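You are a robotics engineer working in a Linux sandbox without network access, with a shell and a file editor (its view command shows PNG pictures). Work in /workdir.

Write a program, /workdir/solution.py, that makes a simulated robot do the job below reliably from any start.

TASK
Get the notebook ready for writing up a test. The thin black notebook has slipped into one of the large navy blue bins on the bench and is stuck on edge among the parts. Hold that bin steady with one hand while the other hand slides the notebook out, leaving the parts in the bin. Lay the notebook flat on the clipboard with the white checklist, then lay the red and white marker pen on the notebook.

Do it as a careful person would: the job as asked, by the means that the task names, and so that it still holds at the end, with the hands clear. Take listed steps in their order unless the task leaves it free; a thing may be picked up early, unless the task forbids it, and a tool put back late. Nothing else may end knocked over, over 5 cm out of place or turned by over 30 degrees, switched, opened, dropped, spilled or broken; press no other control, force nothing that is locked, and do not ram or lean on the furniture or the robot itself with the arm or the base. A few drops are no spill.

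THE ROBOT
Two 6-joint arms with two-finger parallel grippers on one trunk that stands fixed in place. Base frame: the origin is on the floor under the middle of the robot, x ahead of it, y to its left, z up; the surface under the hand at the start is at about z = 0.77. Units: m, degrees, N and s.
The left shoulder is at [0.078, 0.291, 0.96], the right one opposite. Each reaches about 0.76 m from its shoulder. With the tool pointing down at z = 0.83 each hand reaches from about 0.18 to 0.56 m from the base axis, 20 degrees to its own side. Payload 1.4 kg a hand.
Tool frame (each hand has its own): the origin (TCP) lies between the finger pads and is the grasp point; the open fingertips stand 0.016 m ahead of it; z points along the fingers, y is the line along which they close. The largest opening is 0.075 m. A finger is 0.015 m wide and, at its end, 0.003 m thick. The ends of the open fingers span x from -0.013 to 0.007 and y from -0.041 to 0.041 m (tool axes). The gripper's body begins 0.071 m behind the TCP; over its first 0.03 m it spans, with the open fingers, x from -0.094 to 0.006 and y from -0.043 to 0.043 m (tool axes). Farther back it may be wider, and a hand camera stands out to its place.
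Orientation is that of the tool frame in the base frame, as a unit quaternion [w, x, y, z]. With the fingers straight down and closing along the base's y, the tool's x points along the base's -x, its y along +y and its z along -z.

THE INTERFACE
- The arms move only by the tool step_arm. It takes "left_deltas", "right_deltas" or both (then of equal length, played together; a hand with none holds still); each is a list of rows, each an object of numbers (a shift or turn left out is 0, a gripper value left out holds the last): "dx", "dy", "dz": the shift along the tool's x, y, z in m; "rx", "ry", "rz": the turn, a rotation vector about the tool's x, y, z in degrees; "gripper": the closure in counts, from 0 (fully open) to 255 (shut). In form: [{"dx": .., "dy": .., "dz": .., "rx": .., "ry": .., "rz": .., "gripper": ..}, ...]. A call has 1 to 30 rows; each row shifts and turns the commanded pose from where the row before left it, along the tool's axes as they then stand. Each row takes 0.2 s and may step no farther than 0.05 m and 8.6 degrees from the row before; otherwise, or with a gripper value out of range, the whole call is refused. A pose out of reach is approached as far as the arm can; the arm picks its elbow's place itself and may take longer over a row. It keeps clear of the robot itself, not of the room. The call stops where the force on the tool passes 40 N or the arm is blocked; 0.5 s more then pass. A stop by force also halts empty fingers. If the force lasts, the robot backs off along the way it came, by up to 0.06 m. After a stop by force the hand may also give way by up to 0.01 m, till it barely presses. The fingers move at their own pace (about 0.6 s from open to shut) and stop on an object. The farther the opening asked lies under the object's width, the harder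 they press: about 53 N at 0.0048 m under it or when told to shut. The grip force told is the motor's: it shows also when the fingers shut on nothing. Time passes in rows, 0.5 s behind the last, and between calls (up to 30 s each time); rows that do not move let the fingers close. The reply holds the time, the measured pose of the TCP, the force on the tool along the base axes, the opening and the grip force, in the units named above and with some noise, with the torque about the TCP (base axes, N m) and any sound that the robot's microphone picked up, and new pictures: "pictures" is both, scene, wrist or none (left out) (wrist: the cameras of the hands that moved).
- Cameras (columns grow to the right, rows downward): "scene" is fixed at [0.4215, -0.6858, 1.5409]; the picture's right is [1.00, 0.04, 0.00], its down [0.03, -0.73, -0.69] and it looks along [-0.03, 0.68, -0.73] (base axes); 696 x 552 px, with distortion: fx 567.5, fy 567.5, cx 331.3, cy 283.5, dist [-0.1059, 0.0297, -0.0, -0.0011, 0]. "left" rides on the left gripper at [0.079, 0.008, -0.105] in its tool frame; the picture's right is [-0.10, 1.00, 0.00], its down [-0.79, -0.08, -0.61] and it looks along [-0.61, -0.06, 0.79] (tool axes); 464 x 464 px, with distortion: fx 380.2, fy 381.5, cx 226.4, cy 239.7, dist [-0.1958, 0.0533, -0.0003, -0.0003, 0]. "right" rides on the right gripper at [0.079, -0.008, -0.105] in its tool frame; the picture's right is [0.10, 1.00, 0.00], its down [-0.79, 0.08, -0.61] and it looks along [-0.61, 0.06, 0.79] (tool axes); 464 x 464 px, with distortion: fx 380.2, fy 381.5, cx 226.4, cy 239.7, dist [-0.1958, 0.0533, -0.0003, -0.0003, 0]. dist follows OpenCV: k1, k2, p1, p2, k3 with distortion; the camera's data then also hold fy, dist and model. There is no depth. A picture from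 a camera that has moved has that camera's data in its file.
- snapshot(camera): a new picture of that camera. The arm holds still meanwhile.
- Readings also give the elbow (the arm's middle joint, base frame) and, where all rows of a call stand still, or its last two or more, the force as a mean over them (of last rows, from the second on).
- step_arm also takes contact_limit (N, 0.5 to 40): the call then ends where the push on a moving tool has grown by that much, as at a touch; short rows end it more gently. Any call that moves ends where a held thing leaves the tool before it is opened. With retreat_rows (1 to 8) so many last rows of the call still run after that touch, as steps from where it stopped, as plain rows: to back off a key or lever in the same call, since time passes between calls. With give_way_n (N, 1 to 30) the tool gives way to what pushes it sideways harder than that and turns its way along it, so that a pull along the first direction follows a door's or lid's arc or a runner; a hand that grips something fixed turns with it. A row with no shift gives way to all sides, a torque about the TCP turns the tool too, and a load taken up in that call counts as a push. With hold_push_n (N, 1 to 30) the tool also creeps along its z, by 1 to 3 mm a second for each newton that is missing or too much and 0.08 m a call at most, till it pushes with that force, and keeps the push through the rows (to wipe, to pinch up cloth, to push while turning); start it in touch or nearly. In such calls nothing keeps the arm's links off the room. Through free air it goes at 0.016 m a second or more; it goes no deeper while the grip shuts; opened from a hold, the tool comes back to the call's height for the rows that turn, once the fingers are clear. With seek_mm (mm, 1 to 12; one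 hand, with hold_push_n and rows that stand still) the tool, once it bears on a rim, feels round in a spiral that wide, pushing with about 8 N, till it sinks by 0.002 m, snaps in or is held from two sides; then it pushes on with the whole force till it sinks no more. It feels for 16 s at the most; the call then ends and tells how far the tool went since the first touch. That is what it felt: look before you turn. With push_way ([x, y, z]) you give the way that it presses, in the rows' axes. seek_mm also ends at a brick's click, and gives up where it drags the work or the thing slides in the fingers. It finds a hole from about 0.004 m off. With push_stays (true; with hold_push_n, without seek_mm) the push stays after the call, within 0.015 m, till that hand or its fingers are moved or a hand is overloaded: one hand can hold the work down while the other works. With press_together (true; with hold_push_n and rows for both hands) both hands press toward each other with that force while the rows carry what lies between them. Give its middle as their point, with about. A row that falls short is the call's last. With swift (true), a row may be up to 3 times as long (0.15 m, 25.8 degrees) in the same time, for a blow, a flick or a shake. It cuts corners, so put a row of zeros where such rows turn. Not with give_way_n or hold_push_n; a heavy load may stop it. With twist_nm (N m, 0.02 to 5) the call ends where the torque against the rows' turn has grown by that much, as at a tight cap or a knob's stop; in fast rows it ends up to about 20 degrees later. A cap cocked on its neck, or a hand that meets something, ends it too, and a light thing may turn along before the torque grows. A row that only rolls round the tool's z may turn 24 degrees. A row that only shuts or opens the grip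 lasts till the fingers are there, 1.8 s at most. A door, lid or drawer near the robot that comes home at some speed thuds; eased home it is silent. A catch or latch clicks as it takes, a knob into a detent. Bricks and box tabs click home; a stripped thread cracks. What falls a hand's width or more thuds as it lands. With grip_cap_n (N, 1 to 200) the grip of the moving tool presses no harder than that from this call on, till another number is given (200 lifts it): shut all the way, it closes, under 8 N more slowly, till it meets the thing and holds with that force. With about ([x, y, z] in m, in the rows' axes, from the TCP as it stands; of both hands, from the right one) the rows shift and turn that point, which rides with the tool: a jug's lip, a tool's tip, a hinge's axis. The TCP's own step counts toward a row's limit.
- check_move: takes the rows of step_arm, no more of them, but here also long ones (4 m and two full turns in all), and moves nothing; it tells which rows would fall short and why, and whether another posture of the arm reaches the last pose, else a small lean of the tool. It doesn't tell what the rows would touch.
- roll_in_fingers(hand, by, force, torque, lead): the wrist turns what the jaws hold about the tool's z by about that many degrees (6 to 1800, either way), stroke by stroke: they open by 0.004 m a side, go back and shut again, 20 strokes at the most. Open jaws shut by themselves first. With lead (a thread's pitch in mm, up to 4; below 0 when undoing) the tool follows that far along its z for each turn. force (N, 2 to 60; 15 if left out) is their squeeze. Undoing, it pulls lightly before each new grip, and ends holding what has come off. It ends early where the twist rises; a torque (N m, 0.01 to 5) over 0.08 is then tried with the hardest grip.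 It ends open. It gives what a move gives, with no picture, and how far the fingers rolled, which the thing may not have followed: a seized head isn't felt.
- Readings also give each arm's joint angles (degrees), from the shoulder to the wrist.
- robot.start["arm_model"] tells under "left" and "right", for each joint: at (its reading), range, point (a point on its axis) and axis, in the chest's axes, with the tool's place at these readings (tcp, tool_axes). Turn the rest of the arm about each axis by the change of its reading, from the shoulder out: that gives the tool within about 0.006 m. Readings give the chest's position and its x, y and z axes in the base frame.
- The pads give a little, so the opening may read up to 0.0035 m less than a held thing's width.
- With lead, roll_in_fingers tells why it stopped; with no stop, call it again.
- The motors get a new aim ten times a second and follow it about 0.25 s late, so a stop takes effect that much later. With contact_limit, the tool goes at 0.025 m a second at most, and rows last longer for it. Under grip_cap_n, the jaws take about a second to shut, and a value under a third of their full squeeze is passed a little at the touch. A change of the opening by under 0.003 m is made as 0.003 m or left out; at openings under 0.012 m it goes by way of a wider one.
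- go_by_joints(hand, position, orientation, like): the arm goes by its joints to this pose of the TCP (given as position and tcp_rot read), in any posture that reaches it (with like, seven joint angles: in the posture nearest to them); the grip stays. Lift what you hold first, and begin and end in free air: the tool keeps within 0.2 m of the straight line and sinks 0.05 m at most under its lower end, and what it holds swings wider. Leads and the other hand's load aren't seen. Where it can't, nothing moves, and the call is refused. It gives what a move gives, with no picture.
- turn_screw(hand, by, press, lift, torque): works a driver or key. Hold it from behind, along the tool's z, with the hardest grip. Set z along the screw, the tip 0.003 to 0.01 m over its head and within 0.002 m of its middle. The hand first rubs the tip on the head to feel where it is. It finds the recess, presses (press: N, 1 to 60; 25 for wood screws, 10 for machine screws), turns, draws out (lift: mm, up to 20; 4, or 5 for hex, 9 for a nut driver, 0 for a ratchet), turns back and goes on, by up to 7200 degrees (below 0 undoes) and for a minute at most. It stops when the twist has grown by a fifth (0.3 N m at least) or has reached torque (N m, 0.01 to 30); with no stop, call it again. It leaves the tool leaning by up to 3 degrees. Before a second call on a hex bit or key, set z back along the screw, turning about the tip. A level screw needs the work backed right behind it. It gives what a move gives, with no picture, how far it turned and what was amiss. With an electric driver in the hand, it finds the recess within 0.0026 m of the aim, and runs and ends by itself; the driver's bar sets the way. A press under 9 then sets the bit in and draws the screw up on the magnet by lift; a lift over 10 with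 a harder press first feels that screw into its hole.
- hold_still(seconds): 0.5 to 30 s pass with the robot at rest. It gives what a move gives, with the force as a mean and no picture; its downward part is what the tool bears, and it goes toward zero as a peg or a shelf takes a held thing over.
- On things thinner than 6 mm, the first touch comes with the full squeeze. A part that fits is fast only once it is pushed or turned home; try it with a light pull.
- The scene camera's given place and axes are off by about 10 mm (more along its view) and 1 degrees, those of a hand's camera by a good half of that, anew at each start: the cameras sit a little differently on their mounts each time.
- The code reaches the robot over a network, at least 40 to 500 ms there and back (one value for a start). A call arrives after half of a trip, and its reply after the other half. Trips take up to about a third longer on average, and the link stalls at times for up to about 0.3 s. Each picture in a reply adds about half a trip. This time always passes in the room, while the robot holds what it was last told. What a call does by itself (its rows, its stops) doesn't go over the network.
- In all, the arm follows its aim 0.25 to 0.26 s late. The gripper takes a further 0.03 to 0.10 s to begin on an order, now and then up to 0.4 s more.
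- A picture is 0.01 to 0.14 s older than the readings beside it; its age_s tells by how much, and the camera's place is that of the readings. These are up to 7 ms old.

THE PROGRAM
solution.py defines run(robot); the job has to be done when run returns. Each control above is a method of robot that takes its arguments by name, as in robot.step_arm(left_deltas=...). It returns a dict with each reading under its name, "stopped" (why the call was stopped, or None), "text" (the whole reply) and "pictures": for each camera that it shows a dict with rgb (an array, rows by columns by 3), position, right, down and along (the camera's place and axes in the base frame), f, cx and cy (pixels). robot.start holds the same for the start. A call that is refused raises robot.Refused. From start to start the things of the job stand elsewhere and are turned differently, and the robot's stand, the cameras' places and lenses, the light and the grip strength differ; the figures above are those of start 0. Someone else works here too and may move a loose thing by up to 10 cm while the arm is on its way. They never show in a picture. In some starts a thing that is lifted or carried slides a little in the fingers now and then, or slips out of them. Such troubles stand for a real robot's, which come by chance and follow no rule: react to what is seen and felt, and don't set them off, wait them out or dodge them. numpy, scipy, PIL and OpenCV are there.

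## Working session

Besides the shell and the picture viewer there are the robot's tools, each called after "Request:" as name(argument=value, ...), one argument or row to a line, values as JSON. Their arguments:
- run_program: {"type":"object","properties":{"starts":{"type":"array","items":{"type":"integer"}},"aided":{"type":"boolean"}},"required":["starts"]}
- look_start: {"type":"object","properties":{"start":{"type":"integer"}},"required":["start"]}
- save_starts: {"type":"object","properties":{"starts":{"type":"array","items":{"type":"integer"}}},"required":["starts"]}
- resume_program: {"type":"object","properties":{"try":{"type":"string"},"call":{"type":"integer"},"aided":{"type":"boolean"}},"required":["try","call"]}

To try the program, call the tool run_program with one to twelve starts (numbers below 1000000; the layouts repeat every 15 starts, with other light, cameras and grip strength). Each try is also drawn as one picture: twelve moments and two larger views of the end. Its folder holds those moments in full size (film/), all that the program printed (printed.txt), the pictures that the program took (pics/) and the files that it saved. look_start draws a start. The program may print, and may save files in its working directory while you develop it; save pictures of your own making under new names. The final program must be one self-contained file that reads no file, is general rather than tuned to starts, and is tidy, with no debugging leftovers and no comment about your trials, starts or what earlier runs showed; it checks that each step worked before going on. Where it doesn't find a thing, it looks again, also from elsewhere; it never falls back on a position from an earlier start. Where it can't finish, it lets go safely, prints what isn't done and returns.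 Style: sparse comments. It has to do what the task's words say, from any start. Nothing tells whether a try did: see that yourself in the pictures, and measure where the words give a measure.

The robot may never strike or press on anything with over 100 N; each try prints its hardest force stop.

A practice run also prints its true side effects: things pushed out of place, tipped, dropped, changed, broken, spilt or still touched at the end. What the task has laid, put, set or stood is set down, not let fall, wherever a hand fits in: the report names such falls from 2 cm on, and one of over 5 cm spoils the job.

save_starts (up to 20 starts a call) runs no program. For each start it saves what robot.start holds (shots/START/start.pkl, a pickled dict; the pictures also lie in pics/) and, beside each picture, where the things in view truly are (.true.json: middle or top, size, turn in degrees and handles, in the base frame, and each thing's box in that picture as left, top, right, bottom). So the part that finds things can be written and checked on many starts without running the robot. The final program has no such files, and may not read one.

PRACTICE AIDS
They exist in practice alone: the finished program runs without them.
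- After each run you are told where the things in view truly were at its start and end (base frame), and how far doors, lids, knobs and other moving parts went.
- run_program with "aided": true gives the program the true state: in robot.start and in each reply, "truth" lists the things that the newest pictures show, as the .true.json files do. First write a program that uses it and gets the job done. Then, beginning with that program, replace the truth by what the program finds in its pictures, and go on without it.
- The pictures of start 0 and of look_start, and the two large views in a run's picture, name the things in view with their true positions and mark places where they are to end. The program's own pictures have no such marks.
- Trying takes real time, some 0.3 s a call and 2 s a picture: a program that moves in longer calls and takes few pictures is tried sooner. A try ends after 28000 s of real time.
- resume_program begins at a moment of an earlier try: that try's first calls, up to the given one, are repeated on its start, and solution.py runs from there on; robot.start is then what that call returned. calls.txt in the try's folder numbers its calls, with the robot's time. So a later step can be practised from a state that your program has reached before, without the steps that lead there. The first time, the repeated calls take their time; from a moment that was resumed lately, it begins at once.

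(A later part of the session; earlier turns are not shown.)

```bash
cd /workdir; md5sum solution.py; cmp solution.py runs/032_start140/solution.py && echo same; python3 - <<'EOF'
import cv2,glob,numpy as np,os
def tile(ims,cols,size):
    ims=[cv2.resize(i,(size,size),interpolation=cv2.INTER_AREA) for i in ims]
    ims+=[np.zeros_like(ims[0])]*(-len(ims)%cols)
    return np.vstack([np.hstack(ims[i:i+cols]) for i in range(0,len(ims),cols)])
def rd(p,t):
    im=cv2.resize(cv2.imread(p),(464,464)); cv2.putText(im,t,(6,450),0,1.3,(0,255,255),3); return im
cv2.imwrite('v/ends3.png',tile([rd(sorted(glob.glob(f'runs/032_start{s}/pics/*.png'))[-1],str(s)) for s in range(129,141)],6,210))
cv2.imwrite('v/retakes.png',tile([rd(p,f'{s} '+os.path.basename(p)[:5]) for s in (132,134,138) for p in sorted(glob.glob(f'runs/032_start{s}/pics/*.png'))[-8:-1]],7,200))
EOF
```

```text
8b2e2b07e8d279d36e97448fee15dbab  solution.py
same
```

View /workdir/v/ends3.png

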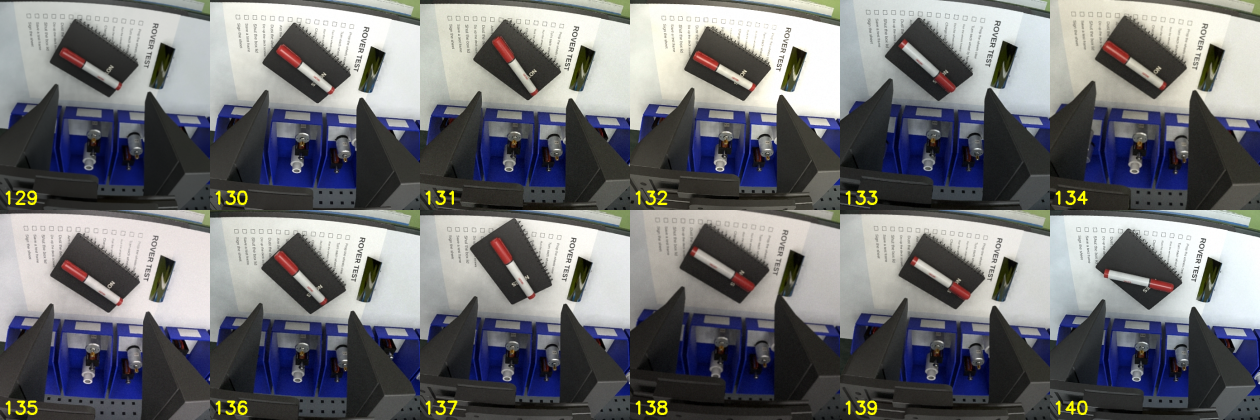

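View /workdir/v/retakes.png

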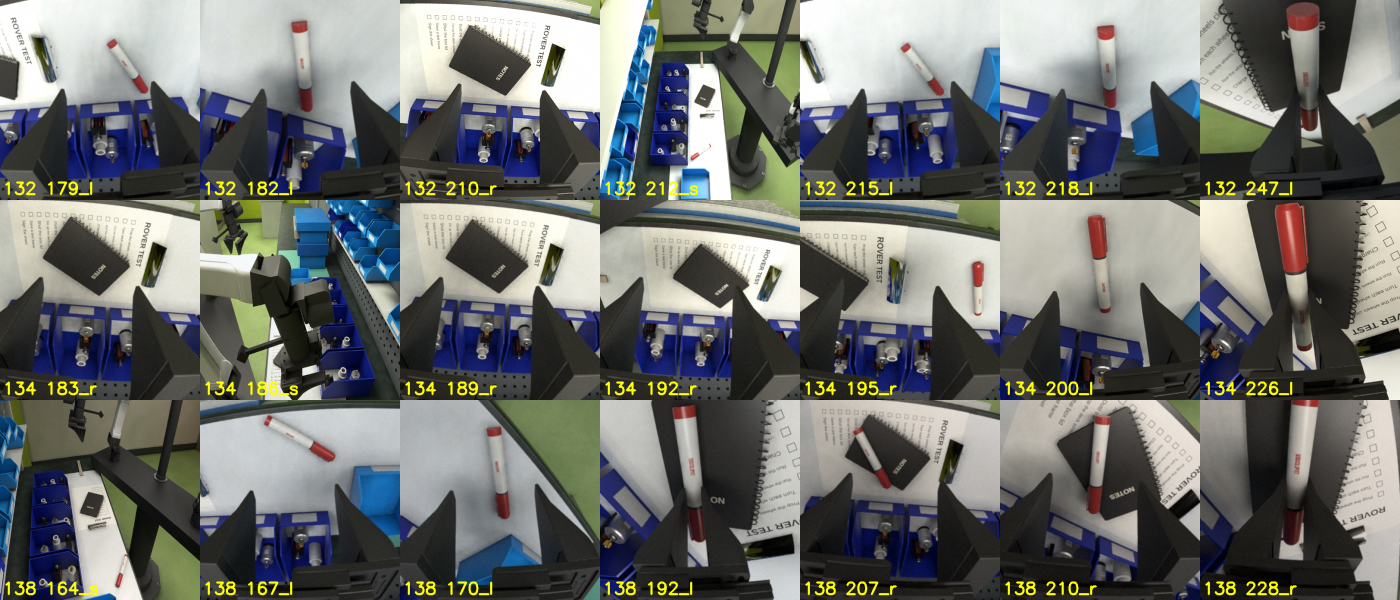

